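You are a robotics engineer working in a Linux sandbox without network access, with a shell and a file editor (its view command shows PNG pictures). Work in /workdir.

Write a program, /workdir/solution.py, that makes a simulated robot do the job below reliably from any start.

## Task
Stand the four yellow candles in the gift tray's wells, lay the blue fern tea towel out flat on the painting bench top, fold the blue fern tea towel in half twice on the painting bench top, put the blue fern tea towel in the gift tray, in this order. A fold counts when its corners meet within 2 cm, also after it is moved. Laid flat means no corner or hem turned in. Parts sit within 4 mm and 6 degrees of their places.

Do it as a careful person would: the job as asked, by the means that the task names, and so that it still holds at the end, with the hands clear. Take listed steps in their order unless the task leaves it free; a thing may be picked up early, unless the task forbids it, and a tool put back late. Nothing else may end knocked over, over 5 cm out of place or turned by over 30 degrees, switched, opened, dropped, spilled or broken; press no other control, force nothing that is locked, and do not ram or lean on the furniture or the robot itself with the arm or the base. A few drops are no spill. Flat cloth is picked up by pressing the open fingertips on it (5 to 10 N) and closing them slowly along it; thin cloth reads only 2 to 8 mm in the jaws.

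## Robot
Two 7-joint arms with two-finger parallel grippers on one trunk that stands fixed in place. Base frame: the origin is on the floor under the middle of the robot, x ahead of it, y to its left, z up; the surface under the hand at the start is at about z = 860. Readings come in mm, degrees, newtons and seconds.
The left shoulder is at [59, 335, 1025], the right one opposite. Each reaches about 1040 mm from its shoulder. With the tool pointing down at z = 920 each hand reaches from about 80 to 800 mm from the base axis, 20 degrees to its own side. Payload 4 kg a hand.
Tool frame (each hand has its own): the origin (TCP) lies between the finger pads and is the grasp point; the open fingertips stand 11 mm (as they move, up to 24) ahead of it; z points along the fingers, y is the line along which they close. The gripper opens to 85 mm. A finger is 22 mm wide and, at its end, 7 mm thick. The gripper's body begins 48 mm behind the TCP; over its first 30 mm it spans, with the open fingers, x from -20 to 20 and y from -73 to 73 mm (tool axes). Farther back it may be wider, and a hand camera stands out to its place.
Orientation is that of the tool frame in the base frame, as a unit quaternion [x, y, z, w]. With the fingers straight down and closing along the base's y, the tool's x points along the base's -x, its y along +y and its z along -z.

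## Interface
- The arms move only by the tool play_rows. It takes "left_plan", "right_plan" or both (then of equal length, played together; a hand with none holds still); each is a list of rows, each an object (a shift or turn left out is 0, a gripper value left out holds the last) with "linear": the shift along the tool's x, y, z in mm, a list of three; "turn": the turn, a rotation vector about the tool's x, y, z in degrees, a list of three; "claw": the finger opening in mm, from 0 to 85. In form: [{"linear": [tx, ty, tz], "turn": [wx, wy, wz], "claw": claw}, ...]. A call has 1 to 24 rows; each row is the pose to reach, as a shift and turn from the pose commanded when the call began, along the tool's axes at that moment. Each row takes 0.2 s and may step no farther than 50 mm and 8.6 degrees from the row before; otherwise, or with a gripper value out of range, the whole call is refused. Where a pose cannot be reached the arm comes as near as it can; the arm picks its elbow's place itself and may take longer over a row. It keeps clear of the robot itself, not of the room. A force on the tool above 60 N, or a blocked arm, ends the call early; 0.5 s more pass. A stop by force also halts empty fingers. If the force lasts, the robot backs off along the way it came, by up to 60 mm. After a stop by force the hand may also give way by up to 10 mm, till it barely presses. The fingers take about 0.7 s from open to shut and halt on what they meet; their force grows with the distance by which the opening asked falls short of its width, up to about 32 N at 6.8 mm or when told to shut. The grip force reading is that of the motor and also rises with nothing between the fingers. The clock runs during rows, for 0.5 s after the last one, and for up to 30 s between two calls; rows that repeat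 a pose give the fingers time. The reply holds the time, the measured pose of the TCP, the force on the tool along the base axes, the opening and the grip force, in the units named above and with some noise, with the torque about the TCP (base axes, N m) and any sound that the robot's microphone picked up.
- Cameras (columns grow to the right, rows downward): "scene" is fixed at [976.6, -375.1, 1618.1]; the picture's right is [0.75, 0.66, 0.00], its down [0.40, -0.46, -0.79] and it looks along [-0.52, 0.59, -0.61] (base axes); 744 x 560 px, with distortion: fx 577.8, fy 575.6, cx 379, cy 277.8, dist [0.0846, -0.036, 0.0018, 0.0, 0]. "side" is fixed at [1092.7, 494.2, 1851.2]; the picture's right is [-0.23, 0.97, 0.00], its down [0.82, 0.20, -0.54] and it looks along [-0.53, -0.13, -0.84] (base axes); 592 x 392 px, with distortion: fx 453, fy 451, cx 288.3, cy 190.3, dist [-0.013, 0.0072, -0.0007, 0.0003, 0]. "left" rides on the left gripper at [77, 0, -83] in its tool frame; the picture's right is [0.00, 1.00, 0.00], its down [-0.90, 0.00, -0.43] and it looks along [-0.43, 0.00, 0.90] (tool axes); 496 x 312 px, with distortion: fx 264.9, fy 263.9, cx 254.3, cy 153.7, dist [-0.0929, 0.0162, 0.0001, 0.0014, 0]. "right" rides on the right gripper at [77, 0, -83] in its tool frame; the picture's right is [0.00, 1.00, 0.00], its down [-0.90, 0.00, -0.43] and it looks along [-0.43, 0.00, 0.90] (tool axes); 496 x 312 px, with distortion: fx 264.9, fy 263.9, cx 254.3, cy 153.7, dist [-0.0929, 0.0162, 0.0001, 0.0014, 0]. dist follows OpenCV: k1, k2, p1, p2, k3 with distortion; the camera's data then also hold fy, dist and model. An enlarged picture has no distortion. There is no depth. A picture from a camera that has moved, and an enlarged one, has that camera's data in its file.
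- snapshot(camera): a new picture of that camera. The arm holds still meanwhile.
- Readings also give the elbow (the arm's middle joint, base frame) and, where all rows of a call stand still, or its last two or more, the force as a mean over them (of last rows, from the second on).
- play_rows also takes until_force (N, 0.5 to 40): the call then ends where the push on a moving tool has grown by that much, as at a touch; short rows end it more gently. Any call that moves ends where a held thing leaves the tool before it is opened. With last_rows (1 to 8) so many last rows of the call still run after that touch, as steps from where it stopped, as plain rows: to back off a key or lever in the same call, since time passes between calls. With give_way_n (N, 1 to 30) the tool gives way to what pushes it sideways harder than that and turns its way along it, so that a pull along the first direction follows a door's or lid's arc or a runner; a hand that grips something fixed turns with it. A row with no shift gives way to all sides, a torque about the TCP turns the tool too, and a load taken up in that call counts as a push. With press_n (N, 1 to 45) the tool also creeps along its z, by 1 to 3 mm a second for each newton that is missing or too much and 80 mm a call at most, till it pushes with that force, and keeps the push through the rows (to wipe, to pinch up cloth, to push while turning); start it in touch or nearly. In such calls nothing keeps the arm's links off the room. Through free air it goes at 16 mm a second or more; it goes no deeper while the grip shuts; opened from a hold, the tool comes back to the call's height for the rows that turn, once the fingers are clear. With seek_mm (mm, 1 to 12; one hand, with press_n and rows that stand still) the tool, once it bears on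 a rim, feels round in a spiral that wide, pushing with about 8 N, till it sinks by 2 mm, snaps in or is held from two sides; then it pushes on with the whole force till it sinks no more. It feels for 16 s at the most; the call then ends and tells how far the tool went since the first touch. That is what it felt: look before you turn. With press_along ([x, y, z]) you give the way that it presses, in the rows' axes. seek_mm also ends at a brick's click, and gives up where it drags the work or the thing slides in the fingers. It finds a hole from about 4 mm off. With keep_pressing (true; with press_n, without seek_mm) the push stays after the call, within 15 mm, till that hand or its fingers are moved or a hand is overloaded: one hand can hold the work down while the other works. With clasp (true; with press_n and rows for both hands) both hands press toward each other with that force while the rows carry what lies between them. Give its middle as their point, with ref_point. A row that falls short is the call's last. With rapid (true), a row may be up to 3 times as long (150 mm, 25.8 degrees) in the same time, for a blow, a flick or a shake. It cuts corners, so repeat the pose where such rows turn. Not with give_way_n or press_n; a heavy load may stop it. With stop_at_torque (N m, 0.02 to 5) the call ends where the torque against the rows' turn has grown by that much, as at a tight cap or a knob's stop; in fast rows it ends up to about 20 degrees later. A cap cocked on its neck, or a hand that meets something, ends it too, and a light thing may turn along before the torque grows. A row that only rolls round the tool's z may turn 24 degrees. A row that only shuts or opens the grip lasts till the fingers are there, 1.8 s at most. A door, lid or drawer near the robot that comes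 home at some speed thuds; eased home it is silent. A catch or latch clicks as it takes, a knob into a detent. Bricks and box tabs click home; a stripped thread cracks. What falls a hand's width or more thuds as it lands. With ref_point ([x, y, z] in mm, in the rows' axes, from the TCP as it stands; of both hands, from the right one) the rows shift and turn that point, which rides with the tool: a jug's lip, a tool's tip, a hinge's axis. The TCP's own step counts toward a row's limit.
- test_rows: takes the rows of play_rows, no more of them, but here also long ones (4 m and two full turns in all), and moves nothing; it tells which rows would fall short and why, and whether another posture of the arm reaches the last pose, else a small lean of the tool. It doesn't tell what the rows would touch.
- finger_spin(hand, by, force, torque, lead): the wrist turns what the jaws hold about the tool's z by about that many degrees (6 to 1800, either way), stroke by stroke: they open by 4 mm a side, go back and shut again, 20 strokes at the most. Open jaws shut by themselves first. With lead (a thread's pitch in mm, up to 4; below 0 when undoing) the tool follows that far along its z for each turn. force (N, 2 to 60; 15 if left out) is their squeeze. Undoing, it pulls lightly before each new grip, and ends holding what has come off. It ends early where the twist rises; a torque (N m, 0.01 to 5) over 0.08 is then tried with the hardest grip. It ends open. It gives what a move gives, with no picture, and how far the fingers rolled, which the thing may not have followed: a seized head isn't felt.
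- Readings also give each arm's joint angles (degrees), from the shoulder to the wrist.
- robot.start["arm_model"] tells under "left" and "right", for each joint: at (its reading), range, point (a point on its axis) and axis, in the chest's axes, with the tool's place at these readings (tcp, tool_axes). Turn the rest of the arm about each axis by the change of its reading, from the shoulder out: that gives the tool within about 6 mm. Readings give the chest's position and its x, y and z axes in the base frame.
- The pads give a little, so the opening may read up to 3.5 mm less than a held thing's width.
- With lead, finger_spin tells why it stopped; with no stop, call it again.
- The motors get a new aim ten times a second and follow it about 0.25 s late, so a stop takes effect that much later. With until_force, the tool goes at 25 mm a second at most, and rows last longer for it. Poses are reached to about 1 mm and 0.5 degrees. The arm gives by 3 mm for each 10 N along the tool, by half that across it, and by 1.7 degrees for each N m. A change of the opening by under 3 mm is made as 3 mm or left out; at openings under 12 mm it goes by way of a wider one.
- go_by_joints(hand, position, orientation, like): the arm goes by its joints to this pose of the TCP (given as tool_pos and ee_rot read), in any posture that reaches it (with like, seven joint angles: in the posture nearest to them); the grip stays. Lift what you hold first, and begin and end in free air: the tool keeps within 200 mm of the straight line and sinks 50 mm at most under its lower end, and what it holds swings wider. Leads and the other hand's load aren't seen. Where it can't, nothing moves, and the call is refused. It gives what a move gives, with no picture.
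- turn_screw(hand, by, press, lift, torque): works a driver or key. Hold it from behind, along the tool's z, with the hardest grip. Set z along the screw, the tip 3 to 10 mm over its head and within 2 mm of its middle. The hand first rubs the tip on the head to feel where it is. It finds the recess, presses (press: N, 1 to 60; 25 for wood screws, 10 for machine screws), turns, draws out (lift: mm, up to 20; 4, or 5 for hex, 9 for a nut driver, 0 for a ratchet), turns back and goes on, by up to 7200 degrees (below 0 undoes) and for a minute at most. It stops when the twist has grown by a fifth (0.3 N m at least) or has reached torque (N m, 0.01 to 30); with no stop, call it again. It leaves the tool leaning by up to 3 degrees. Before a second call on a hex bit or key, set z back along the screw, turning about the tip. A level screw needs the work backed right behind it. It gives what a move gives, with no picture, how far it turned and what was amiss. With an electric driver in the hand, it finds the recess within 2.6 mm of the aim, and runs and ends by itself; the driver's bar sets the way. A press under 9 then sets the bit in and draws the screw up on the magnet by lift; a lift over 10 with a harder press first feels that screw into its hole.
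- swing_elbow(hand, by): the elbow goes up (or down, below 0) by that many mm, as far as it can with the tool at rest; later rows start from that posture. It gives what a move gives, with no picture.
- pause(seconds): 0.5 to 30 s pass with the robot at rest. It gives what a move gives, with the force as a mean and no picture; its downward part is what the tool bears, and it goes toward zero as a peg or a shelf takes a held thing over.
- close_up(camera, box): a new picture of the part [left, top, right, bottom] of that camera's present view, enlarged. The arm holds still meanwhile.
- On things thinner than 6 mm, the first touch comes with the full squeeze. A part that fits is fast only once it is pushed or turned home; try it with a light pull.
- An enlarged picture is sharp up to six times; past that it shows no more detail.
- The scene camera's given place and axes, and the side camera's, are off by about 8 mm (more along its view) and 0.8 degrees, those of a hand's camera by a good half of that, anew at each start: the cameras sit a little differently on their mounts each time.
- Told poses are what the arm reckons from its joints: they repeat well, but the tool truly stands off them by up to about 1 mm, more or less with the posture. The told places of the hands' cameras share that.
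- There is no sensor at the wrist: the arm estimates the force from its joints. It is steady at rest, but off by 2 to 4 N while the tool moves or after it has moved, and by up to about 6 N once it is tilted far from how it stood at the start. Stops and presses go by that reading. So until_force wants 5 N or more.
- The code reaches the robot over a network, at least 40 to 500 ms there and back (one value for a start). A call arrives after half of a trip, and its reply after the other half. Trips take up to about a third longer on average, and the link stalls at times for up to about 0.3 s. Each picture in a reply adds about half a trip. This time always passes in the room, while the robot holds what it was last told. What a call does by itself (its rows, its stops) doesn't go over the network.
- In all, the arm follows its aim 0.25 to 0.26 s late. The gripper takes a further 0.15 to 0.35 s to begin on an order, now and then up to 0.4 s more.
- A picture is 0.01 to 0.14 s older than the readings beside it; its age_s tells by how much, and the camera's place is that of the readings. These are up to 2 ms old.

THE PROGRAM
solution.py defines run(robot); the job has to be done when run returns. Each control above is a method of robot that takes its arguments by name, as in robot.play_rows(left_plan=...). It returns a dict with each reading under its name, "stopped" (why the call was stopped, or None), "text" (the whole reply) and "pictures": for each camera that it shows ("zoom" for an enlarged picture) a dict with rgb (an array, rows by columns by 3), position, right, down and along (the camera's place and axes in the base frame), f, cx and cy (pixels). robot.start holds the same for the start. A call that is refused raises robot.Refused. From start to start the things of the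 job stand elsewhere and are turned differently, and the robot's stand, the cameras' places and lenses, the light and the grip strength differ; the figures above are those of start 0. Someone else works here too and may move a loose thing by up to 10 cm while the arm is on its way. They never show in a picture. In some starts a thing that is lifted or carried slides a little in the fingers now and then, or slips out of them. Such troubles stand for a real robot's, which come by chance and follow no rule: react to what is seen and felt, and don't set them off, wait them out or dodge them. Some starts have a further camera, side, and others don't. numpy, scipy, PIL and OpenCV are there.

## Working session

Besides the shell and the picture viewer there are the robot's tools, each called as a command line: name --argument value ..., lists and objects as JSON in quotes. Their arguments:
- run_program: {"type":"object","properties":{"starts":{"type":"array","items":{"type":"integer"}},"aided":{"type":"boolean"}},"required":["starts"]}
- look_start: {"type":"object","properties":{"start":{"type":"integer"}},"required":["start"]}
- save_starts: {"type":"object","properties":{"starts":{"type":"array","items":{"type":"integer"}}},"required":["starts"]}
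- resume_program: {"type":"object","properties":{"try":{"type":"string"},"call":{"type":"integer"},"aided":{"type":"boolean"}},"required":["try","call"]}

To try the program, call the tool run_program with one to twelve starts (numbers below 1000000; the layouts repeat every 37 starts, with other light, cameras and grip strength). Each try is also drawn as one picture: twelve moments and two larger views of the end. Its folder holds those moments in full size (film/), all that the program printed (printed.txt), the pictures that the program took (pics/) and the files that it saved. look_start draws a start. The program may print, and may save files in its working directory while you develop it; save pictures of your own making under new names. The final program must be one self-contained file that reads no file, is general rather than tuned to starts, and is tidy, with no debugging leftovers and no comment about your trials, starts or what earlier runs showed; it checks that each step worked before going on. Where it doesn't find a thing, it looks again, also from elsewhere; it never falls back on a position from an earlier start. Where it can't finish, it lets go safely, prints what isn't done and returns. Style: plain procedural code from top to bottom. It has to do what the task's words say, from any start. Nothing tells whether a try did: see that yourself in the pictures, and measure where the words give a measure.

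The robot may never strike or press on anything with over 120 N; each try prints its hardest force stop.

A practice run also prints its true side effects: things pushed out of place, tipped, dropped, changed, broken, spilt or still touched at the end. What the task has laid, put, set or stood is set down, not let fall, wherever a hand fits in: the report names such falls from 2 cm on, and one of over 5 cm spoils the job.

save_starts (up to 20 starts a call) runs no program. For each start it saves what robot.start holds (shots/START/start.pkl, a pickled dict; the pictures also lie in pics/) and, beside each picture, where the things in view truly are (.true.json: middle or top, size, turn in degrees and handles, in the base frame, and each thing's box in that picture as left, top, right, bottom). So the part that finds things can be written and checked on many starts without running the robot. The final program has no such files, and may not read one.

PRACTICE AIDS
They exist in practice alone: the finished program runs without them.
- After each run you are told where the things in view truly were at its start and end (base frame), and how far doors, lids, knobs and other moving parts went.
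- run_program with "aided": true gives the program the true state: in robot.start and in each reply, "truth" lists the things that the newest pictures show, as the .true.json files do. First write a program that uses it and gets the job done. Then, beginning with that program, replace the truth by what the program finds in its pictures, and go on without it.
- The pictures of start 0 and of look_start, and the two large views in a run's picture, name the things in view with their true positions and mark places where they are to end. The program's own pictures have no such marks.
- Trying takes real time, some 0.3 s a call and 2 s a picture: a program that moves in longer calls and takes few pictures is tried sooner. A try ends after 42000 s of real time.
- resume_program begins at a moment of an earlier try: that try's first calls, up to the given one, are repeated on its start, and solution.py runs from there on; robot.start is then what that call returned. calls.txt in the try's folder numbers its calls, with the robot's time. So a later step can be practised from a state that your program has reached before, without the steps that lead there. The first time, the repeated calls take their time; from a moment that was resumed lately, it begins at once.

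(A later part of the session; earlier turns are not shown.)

```bash
cd /workdir; cat src/f_towel.py
```

```text
# ---------------------------------------------------------------- pinching cloth
# A hold is (point, yaw, cant). At a hem, the outer finger stands on the bench and gathers all layers; the cant,
# a lean toward the cloth, keeps it down there. With both fingers on the cloth only the top layer is taken.

# Strokes over a pleat: each point's distance ahead of where the pinch let go, its height, and the fingers' opening.
UNROLL = ((0.0, 36.0, 50.0), (-38.0, 36.0, 16.0), (-38.0, 9.0, 16.0), (-3.0, 9.0, 16.0), (10.0, 6.0, 16.0), (10.0, 36.0, 16.0))
FLATTEN = ((-20.0, 36.0, 16.0), (-20.0, 13.0, 16.0), (3.0, 10.0, 16.0), (15.0, 3.0, 16.0))
WIPE = ((10.0, 9.0, 30.0), (30.0, 7.0, 30.0), (42.0, 3.0, 30.0))


def lean_for(hand, point, yaw):
    """The least lean about the fingers' closing line with which the hand reaches this point of the bench."""
    way = along(yaw) * np.sign(along(yaw) @ along(azimuth(hand, point)))
    lean = next((lean for lean in range(0, 40, 2) if reachable(hand, at(point, BENCH + 15.0), lean * way)), 40.0)
    return lean * way


def on_cloth(hand, hold, height, claw=None):
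    """A waypoint with the fingertips' lowest edge this high over the hold."""
    point, yaw, cant = hold
    tilt = lean_for(hand, point, yaw)
    lean = np.linalg.norm(tilt)
    return to(at(point + unit(tilt) * min(lean, 8.0), BENCH + height + 11.0 * np.sin(np.radians(lean))), yaw, tilt + cant, claw)


def corner_hold(hand, corner, end, turn, top_only):
    """The cost and the hold with which this hand best takes a corner that is then carried to the end and turned by that much.

    The pleat is best along the long hem, with the camera outward."""
    hems = np.array([corner["long"], corner["short"]])
    pleats = [((1.0, 0.0), (22.0, 14.0), (0.0, 1.0), 6.0 * ("tip" in corner)), ((1.0, 1.0), (23.0, 23.0), (0.3, 0.3), 5.0 * ("tip" not in corner)),
              ((0.0, 1.0), (14.0, 22.0), (1.0, 0.0), 7.0), ((-1.0, 1.0), (14.0, 14.0), (0.7, 0.7), 9.0)]
    holds = []
    for way, insets, inward, cost in pleats:
        point = corner["place"] + (insets + 17.0 * top_only * np.array(inward)) @ hems
        for yaw, extra in ((heading(way @ hems) + 180.0, 0.0), (heading(way @ hems), 3.0)):
            yaw = near_yaw(hand, point, yaw)
            wound = max(abs(yaw - azimuth(hand, point)), abs(yaw + turn - azimuth(hand, end)))
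            lean = np.linalg.norm(lean_for(hand, point, yaw))
            extra += sum(15.0 for tried in state["tried"] if np.linalg.norm(tried - point) < 25.0)
            holds.append((cost + extra + 0.6 * lean + 1.5 * max(lean - 16.0, 0.0) + max(wound - 145.0, 0.0),
                          (point, yaw, 1.5 * (not top_only) * (inward @ hems))))
    return min(holds, key=lambda hold: hold[0])


def holding(hands=HANDS):
    return [hand for hand in hands if 0.6 < reading(hand, "finger_gap") < 25.0]


def check_hold(hands):
    if len(holding(hands)) < len(hands):
        raise Setback("the cloth is not in the fingers")


def hover(robot, holds, claw):
    """Bring the hands over their holds."""
    if len(holds) == 2:
        rise(robot, HANDS, 100.0)
        move(robot, {hand: on_cloth(hand, hold, 130.0, claw) for hand, hold in holds.items()})
    else:
        (hand, hold), = holds.items()
        come_to(robot, hand, on_cloth(hand, hold, 130.0, claw), hold[0])


def pinch(robot, holds, towel=None):
    """Press the open fingertips on the cloth, and shut them along it. Given a map, first sees that it still holds good."""
    state["tried"] += [hold[0] for hold in holds.values()]
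    hover(robot, holds, 50.0)
    hand = list(holds)[-1]
    if towel is not None:
        check_unmoved(robot, hand, towel, holds[hand][0])
    floor = 0.0 if towel is None else towel["level"] - BENCH - 2.0
    move(robot, {hand: [on_cloth(hand, hold, floor + height) for height in (25.0, 3.0)] for hand, hold in holds.items()})
    press_and_shut(robot, list(holds))


def press_and_shut(robot, hands):
    keep(robot.play_rows(**{hand + "_plan": [{}, {}, {}, {"claw": 0.0}] for hand in hands}, press_n=9.5))
    check_hold(hands)


def draw_taut(robot, widest):
    """Part the hands, to this width at the most, till the hem between them is taut. Returns the width to carry it with."""
    tips = np.array([pose_of(hand)[0] for hand in HANDS])
    check_hold(HANDS)
    move(robot, {hand: to(tips.mean(0) + SIDE[hand] * widest / 2 * unit(tips[0] - tips[1])) for hand in HANDS}, speed=14.0, until_force=5.5)
    check_hold(HANDS)
    return np.linalg.norm(pose_of("left")[0] - pose_of("right")[0]) - 5.0


def iron(robot, lines, level, strokes):
    """Stroke a hem down along each hand's line (a point and a way), and press it."""
    paths = {hand: [] for hand in lines}
    for hand, (point, way) in lines.items():
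        for ahead, height, claw in strokes:
            tip = at(point + ahead * way, level + height)
            slopes = np.abs(tool_axes(pose_of(hand)[1], within_reach(hand, tip, np.zeros(2)))[2, :2])
            paths[hand].append(to(tip + slopes @ [11.0, claw / 2 + 7.0] * UP, None, 0.0, claw))
    move(robot, paths, speed=70.0)
    keep(robot.play_rows(**{hand + "_plan": [{}] * 5 for hand in lines}, press_n=8.0))


def put_cloth_down(robot):
    """Bring what the hands hold in the air down on the place for spreading, and let go."""
    tips = {hand: pose_of(hand)[0] for hand in holding()}
    if any(tip[2] > BENCH + 30.0 or tip[0] < state["edge"] + 20.0 for tip in tips.values()):
        shift = state["place"] - np.mean(list(tips.values()), axis=0)[:2]
        heights = {hand: max(tip[2], BENCH + 120.0) for hand, tip in tips.items()}
        attempt(move, robot, {hand: [to(at(tip, heights[hand])), to(at(tip[:2] + shift - [40.0, 0.0], heights[hand]), None, 0.0),
                                     to(at(tip[:2] + shift + [110.0, 0.0], BENCH + 15.0))] for hand, tip in tips.items()}, within=80.0)
    narrow = [hand for hand in HANDS if reading(hand, "finger_gap") < 45.0]
    if narrow:
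        grip(robot, narrow, 60.0)


# ---------------------------------------------------------------- laying the towel flat

def fetch(robot, towel):
    """Take the towel by its middle from the tray or near it, and bring it back to the place for spreading."""
    wells, row, across = tray_axes()
    room = np.minimum(ndimage.distance_transform_edt(towel["cloth"]) * STEP, np.abs((towel["points"] - wells[:2]) @ across[:2]) - 50.0)
    hand, hold = state["tray hand"], (towel["points"][np.unravel_index(room.argmax(), room.shape)], heading(row), 0.0)
    hover(robot, {hand: hold}, 50.0)
    move(robot, {hand: on_cloth(hand, hold, 85.0)})
    touch_down(robot, hand, BENCH)
    press_and_shut(robot, [hand])
    move(robot, {hand: to(at(hold[0], BENCH + 430.0))}, within=80.0)
    put_cloth_down(robot)


def drag(robot, towel, corners, let_go, may_slide):
    """Draw a corner along the bench, so that the cloth opens behind it. Returns where it was left.

    A corner that lies the wrong way round for that is first lifted till the towel hangs free."""
    toward_tray = np.sign(state["tray side"][1])
    plans = []
    for way, lifted in [(toward_tray, True)] + ([(1.0, False), (-1.0, False)] if may_slide else []):
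        for corner in corners + pointed_tips(towel):
            turn = wrap(-90.0 * way - heading(corner["long"] + corner["short"]))
            hem_side = along(heading(corner["long"]) + turn)[0] * ("tip" not in corner)
            end = state["place"] + [-55.0 * hem_side, state["room"][way]]
            shoulder = SHOULDER["left" if way > 0 else "right"]
            end[0] = min(end[0], max(shoulder[0] + np.sqrt(max(690.0 ** 2 - (end[1] - shoulder[1]) ** 2, 0.0)), state["edge"] + 70.0))
            travel, lead = way * (np.array([end, corner["place"]]) - towel["middle"])[:, 1]
            worth = 50.0 * corner["score"]
            if not lifted:
                worth += 0.12 * min(travel, 400.0) + 0.4 * min(lead - 40.0, 0.0) - 0.1 * abs(turn) - 0.6 * max(abs(turn) - 70.0, 0.0)
            worth -= 25.0 * any(np.linalg.norm(corner["place"] - place) < 60.0 for place in let_go)
            worth -= 100.0 * (corner["place"][0] < state["edge"] + 10.0)
            top = at(state["place"] + [0.0, state["room"][way] - 480.0 * way], BENCH + 400.0)
            for hand in HANDS:
                cost, hold = corner_hold(hand, corner, end, turn, lifted and towel["open"] < 0.56)
                far = max(np.linalg.norm(end - SHOULDER[hand][:2]) - 700.0, 0.0)
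                far += 4.0 * lifted * max(np.linalg.norm((top - SHOULDER[hand])[:2]) - 650.0, 0.0)
                plans.append((worth - cost - 0.05 * far, hand, hold, turn, end, top if lifted else None))
    _, hand, hold, turn, end, top = max(plans, key=lambda plan: plan[0])
    pinch(robot, {hand: hold})
    point, yaw = hold[0], hold[1] + turn
    before = end - 130.0 * unit(end - (towel["middle"] if top is None else top[:2]))
    if top is None:
        path = [to(at(point + 40.0 * unit(before - point), BENCH + 60.0))]
    else:
        path = [to(at(point, BENCH + 90.0)), to(at((point + towel["middle"]) / 2, BENCH + 330.0)), to(top, yaw, 0.0)]
    outermost = max(point, end, key=lambda place: -SIDE[hand] * place[1])
    move(robot, {hand: path, other(hand): stand_by(other(hand), outermost)}, speed=200.0, within=60.0, idle=other(hand))
    move(robot, {hand: [to(at(before, BENCH + 55.0), yaw, 0.0), to(at(end, BENCH + 7.0), yaw, 0.0)]}, speed=200.0)
    grip(robot, [hand], 50.0)
    return [end]


def hem_pairs(towel, corners, let_go):
    """Pairs of places that may lie on one long hem, each with a measure of doubt."""
    tips = [tip for tip in pointed_tips(towel) if any(np.linalg.norm(tip["place"] - place) < 50.0 for place in let_go)
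            and all(np.linalg.norm(tip["place"] - corner["place"]) > 40.0 for corner in corners)]
    for corner in corners:
        end = hem_end(towel, corner)
        met = [second for second in corners if np.linalg.norm(second["place"] - end["place"]) < 30.0 and second["long"] @ end["long"] > 0.7]
        doubt = 0.25 * max(TOWEL_LENGTH - 10.0 - end["length"], 0.0) + 25.0 * (1.0 - corner["score"])
        if met:
            yield corner, met[0], doubt + 25.0 * (1.0 - met[0]["score"])
        elif end["length"] > 315.0:
            yield corner, end, doubt + 22.0
        for second in corners + tips:
            toward = second["place"] - corner["place"]
            if "tip" in second:
                hems = [along(heading(second["long"] + second["short"]) + side) for side in (45.0, -45.0)]
                long, short = sorted(hems, key=lambda way: way @ toward)
                second = dict(second, long=long, short=short)
            askew = abs(wrap(heading(corner["long"]) - heading(toward))) + abs(wrap(heading(second["long"]) - heading(-toward)))
            yield corner, second, 8.0 + 0.5 * askew + 25.0 * (2.0 - corner["score"] - max(second["score"], 0.7))


def ferns_between(towel, first, second):
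    """The white area, in square mm, along the line from one corner to the other. A long hem that lies on top has none."""
    hem = second["place"] - first["place"]
    inward = along(heading(hem) + 90.0)
    offsets = towel["points"][towel["white"]] - first["place"]
    u, v = offsets @ unit(hem), offsets @ inward * np.sign(inward @ (first["short"] + second["short"]))
    return np.sum((u > 45.0) & (u < np.linalg.norm(hem) - 45.0) & (v > 0.0) & (v < 16.0)) * STEP ** 2


def long_hem(towel, corners, let_go):
    """How both hands best take one long hem: each hand's hold and turn. None where no such hem shows."""
    plans = []
    for *pair, doubt in hem_pairs(towel, [corner for corner in corners if corner["score"] > 0.6], let_go):
        pair = dict(zip(HANDS, sorted(pair, key=lambda corner: -corner["place"][1])))
        hem = pair["left"]["place"] - pair["right"]["place"]
        if not 255.0 < np.linalg.norm(hem) < 465.0 or hem[1] < 140.0:
            continue
        if all(any(np.linalg.norm(corner["place"] - place) < 60.0 for place in let_go) for corner in pair.values()):
            doubt += 50.0 if towel["open"] > 0.85 else 25.0
        doubt += np.clip(0.05 * (ferns_between(towel, *pair.values()) - 120.0), 0.0, 40.0)
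        holds = {}
        for hand, corner in pair.items():
            turn = wrap(-90.0 * SIDE[hand] - heading(corner["long"]))
            cost, hold = corner_hold(hand, corner, state["place"] + [0.0, SIDE[hand] * 180.0], turn, 0.46 < towel["open"] < 0.56)
            doubt += 0.7 * cost + 100.0 * (hold[0][0] < state["edge"] + 16.0)
            holds[hand] = hold, turn
        plans.append((doubt, holds))
    doubt, holds = min(plans, key=lambda plan: plan[0], default=(np.inf, None))
    return holds if doubt < 72.0 else None


def lay(robot, holds):
    """Hang the towel taut from both hands, and draw it over the bench's near edge onto the top. Returns where they left it."""
    edge, middle = state["edge"], state["place"][1]
    points = {hand: hold[0] for hand, (hold, _) in holds.items()}

    def both(*places):
        return {hand: [to([edge + ahead, middle + SIDE[hand] * width / 2, BENCH + height], hold[1] + turn, 0.0)
                       for ahead, width, height in places] for hand, (hold, turn) in holds.items()}

    pinch(robot, {hand: hold for hand, (hold, _) in holds.items()})
    width = np.clip(0.93 * np.linalg.norm(points["left"] - points["right"]), 205.0, 360.0)
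    move(robot, {hand: [to(at(points[hand], BENCH + 60.0)), *path] for hand, path in both((100.0, width, 270.0)).items()})
    width = draw_taut(robot, 430.0)
    move(robot, both((-40.0, width, 280.0), (-40.0, width, 110.0), (30.0, width, 60.0), (190.0, width, 35.0), (260.0, width, 6.0)), speed=200.0)
    tips = {hand: pose_of(hand)[0][:2] + [0.0, 5.0 * SIDE[hand]] for hand in HANDS}
    grip(robot, HANDS, 50.0)
    iron(robot, {hand: (tip, along(0.0)) for hand, tip in tips.items()}, BENCH + 1.0, UNROLL + FLATTEN)
    return [tip + [PLEAT, 0.0] for tip in tips.values()]


def spread_corners(towel, corners):
    """Where the towel lies spread and square to the robot: its near and its far pair of corners, left first. Otherwise None."""
    corners = sorted([corner for corner in corners if corner["score"] > 0.6][:4], key=lambda corner: -corner["place"][1])
    if len(corners) < 4 or towel["open"] < 0.88:
        return None
    pairs = list(zip(*(sorted(side, key=lambda corner: corner["place"][0]) for side in (corners[:2], corners[2:]))))
    near, far = np.array([[corner["place"] for corner in pair] for pair in pairs])
    if np.linalg.norm(far - near, axis=1).min() < TOWEL_WIDTH - 18.0 or abs(heading(near[0] + far[0] - near[1] - far[1]) - 90.0) > 20.0:
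        return None
    return pairs if near[:, 0].min() > state["edge"] + 12.0 else None


def unevenness(pair, opposite):
    """By how much a long hem or the short ones fall short of their lengths, or its corners of lying square and flat."""
    sides = [np.linalg.norm(a["place"] - b["place"]) for a, b in zip(pair, opposite)]
< truncated lines 261-337 >
...           else:
                let_go, near, hoped = lay(robot, holds), state["place"], min(towel["open"] + 0.04, 0.93)
            state["tried"] = []
        except Setback as setback:
            print("Spreading the towel again:", setback)
            put_cloth_down(robot)
    raise GiveUp("the towel would not lie flat")


def find_room(robot):
    """Choose the place on the bench for spreading and folding: beside the tray, where both hands reach."""
    way = np.sign(state["tray side"][1])
    hand = state["towel hand"] = "right" if way > 0 else "left"
    rise(robot, HANDS, 150.0)
    move(robot, {other(hand): parked(other(hand))}, within=150.0)
    state["edge"] = find_edge(robot, hand)
    tray = way * tray_axes()[0][1]
    apart = np.clip(tray, 355.0, 627.0)
    state["place"] = np.array([state["edge"] + 160.0, way * (tray - apart)])
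    state["room"] = {way: way * min(apart - 200.0, 330.0), -way: -way * 280.0}
    state["tried"] = []


# ---------------------------------------------------------------- folding the towel and putting it in the tray

ARC = ((0.06, 0.3), (0.28, 0.8), (0.55, 1.0), (0.8, 0.62), (0.95, 0.22), (1.0, 0.0))      # shares of a fold's length and height


def over_arc(starts, ends, way, low, height, arc):
    """Each hand's waypoints along a part of the arc from its start to its end, each a point and a heading.

    The hands come down leaning into the fold, so that the hem falls forward from them."""
    return {hand: [to(at(start + share * (ends[hand][0] - start), low + raised * height),
                      yaw + share * wrap(ends[hand][1] - yaw), -25.0 * share * way) for share, raised in arc]
            for hand, (start, yaw) in starts.items()}


def lay_down(robot, paths, way, level):
    """Follow the paths to the end of a fold, let go, and wipe the hem flat. Returns the lines that were wiped."""
    move(robot, paths, speed=150.0)
    check_hold(list(paths))
    lines = {hand: (pose_of(hand)[0][:2], way) for hand in paths}
    grip(robot, list(paths), 30.0)
    iron(robot, lines, level, WIPE)
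    return lines


def corner_near(robot, hand, place):
    """The place of the flat corner that this hand's camera sees near this one."""
    corners = towel_corners(towel_map(snapshot(robot, hand), place, 110.0))
    return next((corner["place"] for corner in corners if corner["score"] > 0.5 and np.linalg.norm(corner["place"] - place) < 60.0), place)


def fold_lengthwise(robot, towel, near, far):
    """With both hands, draw the towel nearer and fold its near long hem onto the far one. Returns the strip's middle and its way."""
    near, far = (np.array([corner["place"] for corner in pair]) for pair in (near, far))
    half = np.linalg.norm(near[0] - near[1]) / 2 - 22.0

    def beside(hem, offset):
        way = unit(hem[0] - hem[1])
        return {hand: (hem.mean(0) + SIDE[hand] * half * way + offset * along(heading(way) - 90.0), heading(SIDE[hand] * way)) for hand in HANDS}

    ahead = unit((far - near).sum(0))
    holds = {hand: (*start, 1.5 * ahead) for hand, start in beside(near, 14.0).items()}
    pinch(robot, holds, towel)
    move(robot, {hand: to(at(hold[0], BENCH + 30.0)) for hand, hold in holds.items()}, speed=120.0)
    half = max(draw_taut(robot, 2 * half + 26.0) / 2, half + 2.0)       # the middle of a slack hem flops back
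    far = far - max(far[:, 0].min() - state["edge"] - 165.0, GATHER) * ahead
    starts = beside(far, PLEAT - TOWEL_WIDTH)
    move(robot, over_arc(starts, beside(far, -PLEAT), ahead, BENCH + 13.0, 80.0, ARC[:3]), speed=120.0)
    check_hold(HANDS)
    far = np.array([corner_near(robot, hand, place) for hand, place in zip(HANDS, far)])
    lay_down(robot, over_arc(starts, beside(far, -PLEAT), ahead, BENCH + 13.0, 80.0, ARC[3:]), ahead, BENCH + 2.0)
    return far.mean(0) - TOWEL_WIDTH / 4 * ahead, unit(far[0] - far[1])


def unfold(robot, middle, axes, size):
    """Lay the strip out again by the top layer of its far side, where its hems are."""
    lay(robot, {hand: ((middle + [SIDE[hand] * (size[0] / 2 - 22.0), size[1] / 2 - 32.0] @ axes, heading(SIDE[hand] * axes[0]), 0.0),
                       90.0 - heading(axes[0])) for hand in HANDS})


def fold_across(robot, towel, ends):
    """Fold the strip's end that is nearer to the tray onto its other end. Returns the middle and the way to the open end."""
    first, second = sorted(ends, key=lambda end: -end["place"] @ state["tray side"][:2])
    point, way = first["place"] - 14.0 * first["out"], second["out"]
    end = second["place"] - (GATHER + PLEAT + 6.5) * way + [2.0, 0.0]
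    hand = min(HANDS, key=lambda hand: np.linalg.norm([point, end] - SHOULDER[hand][:2], axis=1).max())
    side = 90.0 * np.sign(way[1])
    start = point, heading(-first["out"]) - side
    pinch(robot, {hand: (*start, -3.0 * first["out"])}, towel)
    move(robot, {other(hand): stand_by(other(hand), max(point, end, key=lambda place: -SIDE[hand] * place[1]))}, idle=other(hand))
    end = lay_down(robot, over_arc({hand: start}, {hand: (end, heading(way) - side)}, way, BENCH + 16.0, 120.0, ARC), way, BENCH + 5.0)[hand][0]
    rise(robot, [hand], 40.0)
    iron(robot, {hand: (end + (TOWEL_WIDTH / 4 - 13.0) * along(heading(way) - side), way)}, BENCH + 6.0, FLATTEN)
    return end + (PLEAT - TOWEL_LENGTH / 4) * way, way


def scoop_place(near):
    """The hand, and the point of the bench's edge near this one, with which the towel is best taken by its faces."""
    wells, _, across = tray_axes()
    plans = []
    for hand in HANDS:
        for y in near[1] + np.arange(-400.0, 400.0, 10.0):
            point = np.array([state["edge"], y, BENCH])
            wrist = point - WRIST_TO_TIP * tool_axes(0.0, SCOOP)[:, 2]
            if (wells - point) @ across > 225.0 and reachable(hand, point, SCOOP, 270.0) and np.linalg.norm(wrist - SHOULDER[other(hand)]) > 190.0:
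                far = max(np.linalg.norm(wells + 120.0 * across - SHOULDER[hand]) - 650.0, 0.0)
                plans.append((abs(y - near[1]) + 3.0 * far + 40.0 * (hand != state["tray hand"]), hand, point[:2]))
    return min(plans, key=lambda plan: plan[0])[1:]


def slide(robot, hand, towel, point, way, stop, turn):
    """Press on this point of the folded towel, whose open end is that way, and slide it to the stop with this turn."""
    yaw = min((near_yaw(hand, point, heading(side * way)) for side in (1.0, -1.0)),
              key=lambda yaw: max(abs(yaw - azimuth(hand, point)), abs(yaw + turn - azimuth(hand, stop))))
    hover(robot, {hand: (point, yaw, 0.0)}, 85.0)
    check_unmoved(robot, hand, towel, point)
    move(robot, {hand: [on_cloth(hand, (point, yaw, 0.0), towel["level"] - BENCH + height) for height in (15.0, -10.0)]})
    keep(robot.play_rows(**{hand + "_plan": [{}] * 4}, press_n=5.0))
    level = pose_of(hand)[0][2]
    move(robot, {hand: [to(at(point + 0.6 * (stop - point), level), yaw + turn, 0.0), to(at(stop, level))]}, speed=70.0, within=30.0, press_n=5.0)


def scoop(robot, hand, point):
    """Pass one finger under the end that hangs over the edge at this point, raise it, and shut the other on it."""
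    yaw = min((90.0, -90.0), key=lambda yaw: abs(wrap(yaw - azimuth(hand, point))))
    fingers = tool_axes(yaw, SCOOP)[:, 2]
    upward = np.array([-fingers[2], 0.0, fingers[0]])

    def lower_tip(back, height, claw):
        return to(at(point - [back, 0.0], BENCH + height) + 13.0 * (claw / 85.0) ** 3 * fingers + claw / 2 * upward, yaw, SCOOP, claw)

    come_to(robot, hand, lower_tip(65.0, 90.0, 85.0), point)
    move(robot, {hand: [lower_tip(60.0, -44.0, 85.0), lower_tip(25.0, -44.0, 85.0)]}, speed=150.0)
    move(robot, {hand: [lower_tip(2.0, -44.0, 85.0), *(lower_tip(2.0, -2.0, claw) for claw in (85.0, 70.0, 55.0, 40.0, 24.0))]}, speed=50.0)
    grip(robot, [hand], 0.0)
    check_hold([hand])


def lift(robot, hand):
    """Raise the scooped towel till it hangs over the bench, and see that all its layers are held."""
    tip, yaw, _ = pose_of(hand)
    move(robot, {hand: [to(at(tip + [10.0, 0.0, 0.0], BENCH + 70.0)), to(at(tip + [65.0, 0.0, 0.0], BENCH + 170.0), yaw, SCOOP / 2),
                        to(at(tip + [115.0, 0.0, 0.0], BENCH + 260.0), yaw, 0.0)]}, speed=150.0)
    check_hold([hand])
    view = snapshot(robot, hand)
    if blue(view).sum(1).max() > 0.6 * view["matrix"][0, 0]:
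        raise Setback("a layer of the towel hangs out")


def towel_goal():
    """The middle of the towel's place in the tray, and the way along it."""
    wells, row, across = tray_axes()
    return (wells + 120.0 * across)[:2], row[:2]


def tray_moved(view, finger_row):
    """Whether a candle's top is missing from its place, of those that neither the towel nor the fingers hide."""
    red, _, cool = tones(view)
    wrong = ((cool - red < 0.3) & (yellow(view) < 0.5)).astype(np.float32)
    wrong[int(finger_row):] = 0.0
    return any(sample(view, wrong, grid(well, 8.0, TRAY_FLOOR + CANDLE_LENGTH, 2.0)).mean() > 0.7 for well in state["wells"])


def put_in_tray(robot, hand):
    """Draw the hanging towel over the tray's far rim into its place."""
    turn = pose_of(hand)[1]
    for _ in range(3):
        goal, row = towel_goal()
        yaw = turn + heading(row)
        move(robot, {hand: to(at(goal + 165.0 * row, BENCH + 250.0), yaw, 0.0)}, speed=150.0)
        check_hold([hand])
        if not tray_moved(snapshot(robot, hand), state["finger row"][hand]):
            break
        look_at_tray(robot, hand, laden=True)
    else:
        raise Setback("the tray is not where it was seen")
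    end = goal - (TOWEL_LENGTH / 4 - OVERHANG - 8.0) * row
    lean = next((lean for lean in (40.0, 30.0, 20.0) if reachable(hand, at(end - 32.0 * row, TRAY_FLOOR), lean * row, 270.0)), 10.0)
    move(robot, {hand: [to(at(goal + ahead * row, BENCH + height), yaw, 0.0) for ahead, height in ((165.0, 185.0), (110.0, 140.0))]
                 + [to(at(end + ahead * row, TRAY_FLOOR + height), yaw, lean * row) for ahead, height in ((90.0, 70.0), (30.0, 32.0), (0.0, 14.0))]}, speed=100.0)
    grip(robot, [hand], 20.0)
    attempt(move, robot, {hand: [to(at(end - 32.0 * row, TRAY_FLOOR + 45.0)), to(at(end - 32.0 * row, BENCH + 120.0), yaw, 0.0)]}, speed=100.0)


def unfilled(towel, size):
    """The share of the rectangle round the towel that is bare."""
    return 1.0 - towel["open"] * TOWEL_LENGTH * TOWEL_WIDTH / size.prod()


def strip_flaw(towel, size, axes, ends):
    """Below 1 where the towel is folded once with its hems together: a full outline, and a straight, whole stripe at each end."""
    stripes = [max((end["bend"] - 3.5) / 3.6, abs(end["span"] - 126.5) / 9.0, (end["hem"] - STRIPE) / 6.6, abs(end["out"] @ axes[1]) / 0.12)
               for end in ends]
    return max(abs(size[0] - TOWEL_LENGTH) / 14.0, (unfilled(towel, size) - 0.02) / 0.078, *stripes)


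def packet_flaw(towel, size, end, overhanging):
    """Below 1 where the towel is folded twice with its corners together. An end that droops over the edge tells little."""
    stripe = max((end["bend"] - 3.5) / 3.6, abs(end["span"] - 129.0) / 6.6, (end["hem"] - STRIPE) / 8.2, abs(size[0] - 187.0) / 7.2)
    bare = (unfilled(towel, size) - 0.02) / 0.044
    return max(bare / 1.8, stripe / 4.5) if overhanging else max(bare, stripe)


def pack_towel(robot):
    """Spread the towel, fold it twice and put it in the tray. What it looks like after each step decides the next one."""
    stage, allowed, nudges = "crumpled", 0.93, 0
    while state["reading"]["t"] < PATIENCE:
        try:
            if stage in ("crumpled", "spoilt"):
                flat, stage = lay_flat(robot, 2 * (stage == "spoilt")), "crumpled"
                (near, way), stage, allowed, nudges = fold_lengthwise(robot, *flat), "strip", allowed + 0.07, 0
            if stage == "strip":
                towel = look_at_towel(robot, state["towel hand"], near, 400.0, BENCH + 3.0)
                near, axes, size = outline_box(towel, way)
                ends = [striped_end(towel, near + side * size[0] / 2 * axes[0], side * axes[0]) for side in (1.0, -1.0)]
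                if strip_flaw(towel, size, axes, ends) > allowed:
                    stage = "spoilt"
                    if abs(size[0] - TOWEL_LENGTH) < 25.0 and abs(axes[0][0]) < 0.3:
                        unfold(robot, near, axes, size)
                    continue
                (near, way), stage = fold_across(robot, towel, ends), "packet"
            if stage == "in the tray":
                towel = look_at_towel(robot, state["tray hand"], near, 330.0, TRAY_FLOOR + 6.0)
            else:
                towel = look_at_towel(robot, state["towel hand"], near, 300.0, BENCH + 5.0)
            near, (way, _), size = outline_box(towel, way)
            point = near + (TOWEL_LENGTH / 2 - size[0] / 2 - OVERHANG - INSET) * way
            goal, row = towel_goal()
            if packet_flaw(towel, size, striped_end(towel, near + size[0] / 2 * way, way), stage == "at the edge") > allowed:
                stage = "spoilt"
            elif stage == "in the tray":
                turn = wrap(heading(-row) - heading(way))
                if np.linalg.norm(near - goal) < 12.0 + 4.0 * nudges and abs(turn) < 6.0 + 2.0 * nudges:
                    return
                nudges += 1
                slide(robot, state["tray hand"], towel, near, way, goal, turn)
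                near, way = goal, -row
            elif stage == "packet" or abs(point[0] - INSET - state["edge"]) > 4.0 + 2.0 * nudges or abs(way[1]) > 0.08 + 0.04 * nudges:
                hand, stop = scoop_place(point)
                nudges += 1
                slide(robot, hand, towel, point, way, stop + [INSET, 0.0], wrap(180.0 - heading(way)))
                near, way, stage = stop + [60.0, 0.0], along(180.0), "at the edge"
            else:
                hand = scoop_place(point)[0]
                scoop(robot, hand, np.array([state["edge"], point[1]]))
                stage = "spoilt"        # until it has been laid down
                lift(robot, hand)
                put_in_tray(robot, hand)
                near, way, stage, nudges = towel_goal()[0], -towel_goal()[1], "in the tray", 0
        except Setback as setback:
            print("Taking up the towel again:", setback)
            put_cloth_down(robot)
    raise GiveUp("its folds would not hold")


def run(robot):
    keep(robot.start)
    learn_lenses(robot)
    undone = "the candles are not all in their wells, and the towel is not folded and in the tray"
    try:
        unwind_wrists(robot)
        survey(robot)
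        share_out(robot)
        stand_candles(robot)
        undone = "the towel is not folded and in the tray"
        find_room(robot)
        pack_towel(robot)
        undone = "the candles are no longer all in their wells"
        stand_candles(robot)
    except (GiveUp, Setback) as trouble:
        print("Not done: %s (%s)." % (undone, trouble))
        if "place" in state:
            put_cloth_down(robot)
    attempt(rise, robot, HANDS, 200.0)
```

```bash
cd /workdir; cat src/e_cloth.py
```

```text
# ---------------------------------------------------------------- seeing the towel

def largest(mask):
    blobs = ndimage.label(mask)[0]
    return mask & (blobs == np.bincount(blobs[mask], minlength=1).argmax())


def towel_map(view, near, half, level=BENCH + 2.0):
    """The towel seen from straight above: the map's points, where cloth is, where it is white, and the share that lies open."""
    points = grid(near, half, level, STEP)
    red, _, blue = tones(view)
    cool, light = sample(view, blue - red, points), sample(view, red + 3.0, points) - 3.0
    dyed = largest(cv2.morphologyEx((cool > 0.95).astype(np.uint8), cv2.MORPH_CLOSE, disc(8.0 / STEP)) > 0)
    beside = ndimage.distance_transform_edt(~dyed) * STEP
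    cloth = (beside < 3.0) & (cool > 0.7) | (beside < 14.0) & (cool > 0.35) & (light + 1.3 * cool > 0.4) | dyed & (cool > 0.3)
    cloth = ndimage.binary_fill_holes(largest(cloth))
    return {"points": points[..., :2], "cloth": cloth, "white": cloth & (cool < 1.0) & (light > -0.5), "middle": near,
            "level": level, "open": cloth.sum() * STEP ** 2 / (TOWEL_LENGTH * TOWEL_WIDTH)}


def towel_corners(towel):
    """Corners that lie clear on the bench, best first, each told by its square outline and the hem's stripe.

    A corner holds its place, the ways along its long and its short hem, and a score up to 1."""
    points, cloth, white = towel["points"][::2, ::2], towel["cloth"], towel["white"]
    kinds = [cv2.blur(kind.astype(np.float32), (2, 2))[::2, ::2] for kind in (cloth & ~white, white, ~cloth)]
    patches = [(0, 3.0, 12.0, 3.0, 22.0), (1, STRIPE - 2.2, STRIPE + 2.2, 3.0, 24.0), (0, STRIPE + 8.0, STRIPE + 18.0, 4.0, 20.0),
               (2, -11.0, -3.0, 0.0, 22.0), (2, 0.0, 18.0, -10.0, -3.0), (2, 18.0, 40.0, -10.0, -3.0)]
    offsets = grid((0.0, 0.0), 50.0, 0.0, 2 * STEP)[..., :2]
    best, ways = np.zeros(points.shape[:2], np.float32), np.zeros(points.shape + (2,))
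    for angle in np.arange(0.0, 360.0, 10.0):
        for turn in (-90.0, 90.0):
            u, v = offsets @ along(angle), offsets @ along(angle + turn)
            score = 1.0
            for kind, u0, u1, v0, v1 in patches:
                patch = ((u >= u0) & (u <= u1) & (v >= v0) & (v <= v1)).astype(np.float32)
                score = score * cv2.filter2D(kinds[kind], -1, patch / patch.sum(), borderType=cv2.BORDER_CONSTANT)
            ways[score > best] = along(angle), along(angle + turn)
            best = np.maximum(best, score)
    corners = []
    while best.max() > 0.2 and len(corners) < 6:
        peak = np.unravel_index(best.argmax(), best.shape)
        corners.append(dict(sharpened(towel, points[peak], *ways[peak]), score=float(best[peak])))
        best[np.linalg.norm(points - points[peak], axis=2) < 48.0] = 0.0
    return corners


def sharpened(towel, place, long, short):
    """A corner with its hems turned to agree with the stripe, and its place at the very tip of the cloth."""
    offsets = towel["points"] - place
    u, v = offsets @ long, offsets @ short
    stripe = offsets[towel["white"] & (np.abs(u - STRIPE) < 11.0) & (v > 0.0) & (v < 42.0)]
    if len(stripe) > 30:
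        way = np.linalg.eigh(np.cov(stripe.T))[1][:, 1]
        short = way * np.sign(way @ short)
        long = unit(long - (long @ short) * short)
    distance = np.hypot(u, v)
    near = offsets[towel["cloth"] & (distance < distance[towel["cloth"]].min() + 12.0)]
    depth = near @ unit(long + short)
    return {"place": place + near[depth < depth.min() + 1.5].mean(0) - 2.0 * unit(long + short), "long": long, "short": short}


def pointed_tips(towel):
    """Where the outline stands out most, in the form of corners with a low score."""
    outline = towel["points"][towel["cloth"] & ~ndimage.binary_erosion(towel["cloth"])]
    inside = towel["points"][towel["cloth"]]
    tips = []
    for angle in range(0, 360, 30):
        place = outline[np.argmax(outline @ along(angle))]
        near = inside[np.linalg.norm(inside - place, axis=1) < 45.0] - place
        inward, share = heading(near.mean(0)), len(near) * STEP ** 2 / (np.pi * 45.0 ** 2)
        tips.append({"place": place, "long": along(inward - 45.0), "short": along(inward + 45.0),
                     "score": float(np.clip(1.0 - 2.0 * share, 0.0, 0.55)), "tip": True})
    return tips


def find_edge(robot, hand):
    """How far ahead the bench's near edge lies."""
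    target = at(state["towel"].mean(0), BENCH)
    view = look_at(robot, hand, target, 460.0, 80.0 * SIDE[hand])
    red, green, cool = tones(view)
    wood = (np.abs(red) < 0.5) & (np.abs(cool - red) < 0.25) & (np.abs(red - green) < 0.12)
    points = grid(target - [130.0, 0.0, 0.0], (170.0, 130.0), BENCH, 2.0)
    share = sample(view, np.maximum(wood, blue(view)), points).mean(1)
    return points[np.argmin(np.cumsum(share - 0.6)), 0, 0]


def hem_end(towel, corner):
    """Follow the long hem from a corner for as long as it runs smoothly along the outline.

    Returns the end in the form of a corner, with the length of the hem up to there."""
    outline = max(cv2.findContours(towel["cloth"].astype(np.uint8), cv2.RETR_EXTERNAL, cv2.CHAIN_APPROX_NONE)[0], key=len)[:, 0]
    outline = ndimage.gaussian_filter1d(towel["points"][outline[:, 1], outline[:, 0]], 2.0, axis=0, mode="wrap")
    outline = np.roll(outline, -np.linalg.norm(outline - corner["place"], axis=1).argmin(), axis=0)
    if (outline[-20] - outline[20]) @ corner["long"] > 0.0:
        outline = outline[::-1]
    lengths = np.concatenate([[0.0], np.cumsum(np.linalg.norm(np.diff(outline, axis=0), axis=1))])
    path = np.column_stack([np.interp(np.arange(0.0, 460.0, 4.0), lengths, outline[:, k]) for k in (0, 1)])
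    inward = np.sign(wrap(heading(corner["short"]) - heading(corner["long"])))
    bends = np.zeros(len(path))
    for k in range(12, len(path) - 6):
        bends[k] = inward * wrap(heading(path[k + 6] - path[k]) - heading(path[k] - path[k - 9]))
    k = next((k for k in range(12, 96) if abs(bends[k]) > 27.0 or path[k, 0] < state["edge"] + 22.0), 96)
    if bends[k] > 27.0:
        k += bends[k:k + 7].argmax()
    long = unit(path[k - 10] - path[k - 2])
    return {"place": path[k], "long": long, "short": along(heading(long) - 90.0 * inward), "score": 0.0, "length": 4.0 * k}


def outline_box(towel, lengthwise):
    """The middle, the two axes and the size of the rectangle round the towel; the first axis is near the given way."""
    points = towel["points"][cv2.morphologyEx(towel["cloth"].astype(np.uint8), cv2.MORPH_OPEN, disc(2.0)) > 0]
    turn = cv2.minAreaRect(points.astype(np.float32))[2] - heading(lengthwise)
    axes = np.array([along(heading(lengthwise) + (turn + 45.0) % 90.0 - 45.0 + side) for side in (0.0, -90.0)])
    low, high = (points @ axes.T).min(0), (points @ axes.T).max(0)
    return (low + high) / 2 @ axes, axes, high - low


def striped_end(towel, place, out):
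    """The folded towel's end near this place: its middle, the way out, and how its stripe lies."""
    depth = (place - towel["points"]) @ out
    stripe = towel["points"][towel["white"] & (depth < 42.0)] - place
    if len(stripe) < 100:
        return {"place": place, "out": out, "bend": 99.0, "span": 0.0, "hem": 0.0}
    for limit in (12.0, 8.0):
        line = np.polyfit(stripe @ [-out[1], out[0]], stripe @ out, 1)
        misses = np.abs(np.polyval(line, stripe @ [-out[1], out[0]]) - stripe @ out)
        bend, stripe = np.percentile(misses, 98), stripe[misses < max(limit, np.median(misses))]
    axes = np.array([along(heading(out) - np.degrees(np.arctan(line[0])) + side) for side in (0.0, 90.0)])
    cloth = (towel["points"][towel["cloth"] & (depth < 60.0)] - place) @ axes.T
    middle = np.percentile(cloth[:, 1], [1, 99]).mean()
    outermost = np.percentile(cloth[np.abs(cloth[:, 1] - middle) < 25.0, 0], 99) if np.any(np.abs(cloth[:, 1] - middle) < 25.0) else 0.0
    return {"place": place + [outermost, middle] @ axes, "out": axes[0], "bend": bend, "span": np.ptp(stripe @ axes[1]),
            "hem": outermost - np.mean(stripe @ axes[0])}


def stand_by(hand, work):
    """A waypoint well to the side of the point at which the other hand works."""
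    aside = np.clip(SIDE[hand] * work[1] + 560.0, 200.0, 860.0)
    return to([480.0, SIDE[hand] * aside, BENCH + 280.0], 50.0 * SIDE[hand], 0.0, 85.0)


def come_to(robot, hand, waypoint, work, within=16.0):
    """Bring one hand to its work, with the other out of its way."""
    rise(robot, HANDS, 100.0)
    idle = other(hand)
    if SIDE[hand] * (waypoint[0][1] - pose_of(idle)[0][1]) < 380.0:
        move(robot, {idle: stand_by(idle, work)}, idle=idle)
    move(robot, {hand: waypoint, idle: stand_by(idle, work)}, within=within, idle=idle)
    for arm in HANDS:
        untwist(robot, arm)


def look_at_towel(robot, hand, near, distance=470.0, level=BENCH + 2.0):
    """A map of the whole towel. Looks farther round where the towel is not near this point."""
    searches = [(0.0, 0.0), (0.0, -300.0), (0.0, 300.0)]
    for _ in range(7):
        target = at(near, level)
        come_to(robot, hand, viewpoint(hand, target, distance), target, 150.0)
        view = snapshot(robot, hand)
        seen = towel_points(view, target, (330.0, 480.0))
        if len(seen):
            state["towel"] = seen
            near, half = (seen.max(0) + seen.min(0))[:2] / 2, (seen.max(0) - seen.min(0))[:2] / 2
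            pixels = project(view, seen)
            if pixels.min() > 10.0 and np.all(pixels.max(0) < [view["rgb"].shape[1] - 10.0, state["finger row"][hand] - 4.0]):
                return towel_map(close_up(robot, hand, at(near, level), half + 25.0), near, half + 40.0, level)
            near, distance = near - [15.0, 0.0], max(distance + 25.0, 3.2 * half[0])
        elif searches:
            near, distance = state["place"] + searches.pop(0), 560.0
    raise GiveUp("the towel was not found again")


def check_unmoved(robot, hand, towel, point):
    """From above the point, compare the towel's outline there with its map."""
    view = snapshot(robot, hand)
    points = np.dstack([towel["points"], np.full(towel["cloth"].shape, towel["level"])])
    near = (np.linalg.norm(towel["points"] - point, axis=2) < 110.0) & (project(view, points)[..., 1] < state["finger row"][hand] - 4.0)
    inside = ndimage.distance_transform_edt(towel["cloth"]) * STEP > 8.0
    outside = ndimage.distance_transform_edt(~towel["cloth"]) * STEP > 8.0
    red, _, cool = tones(view)
    cool = sample(view, cool - red + 3.0, points) - 3.0
    if (near & (inside & (np.abs(cool) < 0.2) | outside & (cool > 0.95))).sum() * STEP ** 2 > 300.0:
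        raise Setback("the towel has been moved")
```

```bash
cd /workdir; sed -n 255,342p src/f_towel.py
```

```text
    return pairs if near[:, 0].min() > state["edge"] + 12.0 else None


def unevenness(pair, opposite):
    """By how much a long hem or the short ones fall short of their lengths, or its corners of lying square and flat."""
    sides = [np.linalg.norm(a["place"] - b["place"]) for a, b in zip(pair, opposite)]
    return max(TOWEL_LENGTH - np.linalg.norm(pair[0]["place"] - pair[1]["place"]), np.ptp(sides) + 6.0, TOWEL_WIDTH + 8.0 - min(sides),
               300.0 * (1.0 - min(corner["score"] for corner in pair)))


def smooth(robot, pair):
    """Stroke both corners of a long hem outward, and draw them apart till it is straight."""
    hem = pair[0]["place"] - pair[1]["place"]
    pull = max(TOWEL_LENGTH - np.linalg.norm(hem), 0.0) / 2 + 1.0

    def both(inset, height, shift=0.0):
        return {hand: on_cloth(hand, (corner["place"] + inset * (corner["long"] + corner["short"]) + SIDE[hand] * shift * unit(hem),
                                      heading(SIDE[hand] * hem), 0.0), height, 0.0) for hand, corner in zip(HANDS, pair)}

    rise(robot, HANDS, 100.0)
    move(robot, both(45.0, 110.0))
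    move(robot, both(45.0, 9.0))
    move(robot, both(13.0, 5.0), speed=60.0)
    rows = {hand: row_to(hand, pose_of(hand)[0] + at(SIDE[hand] * pull * unit(hem), 0.0), tool_frame(hand)[1], None) for hand in HANDS}
    keep(robot.play_rows(**{hand + "_plan": [{}] * 5 + [{"linear": [share * shift for shift in row["linear"]]} for share in (0.25, 0.5, 0.75, 1.0)]
                            for hand, row in rows.items()}, press_n=5.0))


def turned_end(towel):
    """Where the towel lies spread but for a short hem that is turned over on top: the hand on that side. Otherwise None."""
    middle, axes, size = outline_box(towel, along(90.0))
    ends = {hand: striped_end(towel, middle + SIDE[hand] * size[0] / 2 * axes[0], SIDE[hand] * axes[0]) for hand in HANDS}
    if towel["open"] < 0.82 or not 20.0 < TOWEL_LENGTH - size[0] < 56.0 or abs(axes[0][0]) > 0.25 or min(end["span"] for end in ends.values()) < 235.0:
        return None
    hand = max(HANDS, key=lambda hand: abs(ends[hand]["hem"] - STRIPE))
    wells, _, across = tray_axes()
    return hand if (wells[:2] - ends[hand]["place"]) @ across[:2] > 132.0 + TOWEL_LENGTH - size[0] else None


def turn_back(robot, towel, turned):
    """Hold the towel down with one hand, and stroke the turned hem outward with the other."""
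    middle, axes, size = outline_box(towel, along(90.0))
    insets = {turned: TOWEL_LENGTH - size[0] + 20.0, other(turned): 30.0}
    holds = {hand: (middle + SIDE[hand] * (size[0] / 2 - insets[hand]) * axes[0], heading(SIDE[hand] * axes[0]), 0.0) for hand in HANDS}
    hover(robot, holds, 85.0)
    move(robot, {hand: [on_cloth(hand, hold, height) for height in (15.0, -10.0)] for hand, hold in holds.items()})
    keep(robot.play_rows(**{hand + "_plan": [{}] * 7 for hand in HANDS}, press_n=5.0))
    end = pose_of(turned)[0] + at(SIDE[turned] * (2.0 * insets[turned] - 24.0) * axes[0], 0.0)
    move(robot, {turned: to(end), other(turned): to()}, speed=40.0, within=30.0, press_n=5.0)


def lay_flat(robot, slides):
    """Spread the towel till it lies flat. Returns its map, and its near and far pair of corners."""
    let_go, near, hoped, allowed = [], state["towel"].mean(0)[:2], 0.0, 14.0
    strokes = stalls = 0
    while state["reading"]["t"] < PATIENCE:
        try:
            towel = look_at_towel(robot, state["towel hand"], near)
            wells, _, across = tray_axes()
            if (wells[:2] - towel["middle"]) @ across[:2] < 170.0:
                fetch(robot, towel)
                near = state["place"]
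                continue
            corners = towel_corners(towel)
            pairs = spread_corners(towel, corners)
            if pairs is not None:
                flaws = [unevenness(*pairs), unevenness(*pairs[::-1])]
                if towel["open"] > 0.965 and max(flaws) < allowed:
                    return towel, *pairs
                if strokes < 2:
                    strokes, allowed, near = strokes + 1, allowed + 1.5, towel["middle"]
                    smooth(robot, pairs[int(flaws[1] + 0.1 * (strokes == 1) > flaws[0])])
                    continue
            elif strokes == 0 and turned_end(towel):
                strokes, near, hoped = 1, towel["middle"], 0.0
                turn_back(robot, towel, turned_end(towel))
                continue
            stalls, strokes, hoped = stalls + (towel["open"] < hoped), 0, 0.0
            holds = long_hem(towel, corners, let_go) if stalls < 2 else None
            if holds is None:
                let_go = drag(robot, towel, corners, let_go, stalls < 2 and (slides == 0 or slides < 2 and towel["open"] > 0.56))
                near, slides, stalls = let_go[0] + 200.0 * unit(state["place"] - let_go[0]), (slides + 1) % 3, 0
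            else:
                let_go, near, hoped = lay(robot, holds), state["place"], min(towel["open"] + 0.04, 0.93)
            state["tried"] = []
        except Setback as setback:
            print("Spreading the towel again:", setback)
            put_cloth_down(robot)
```

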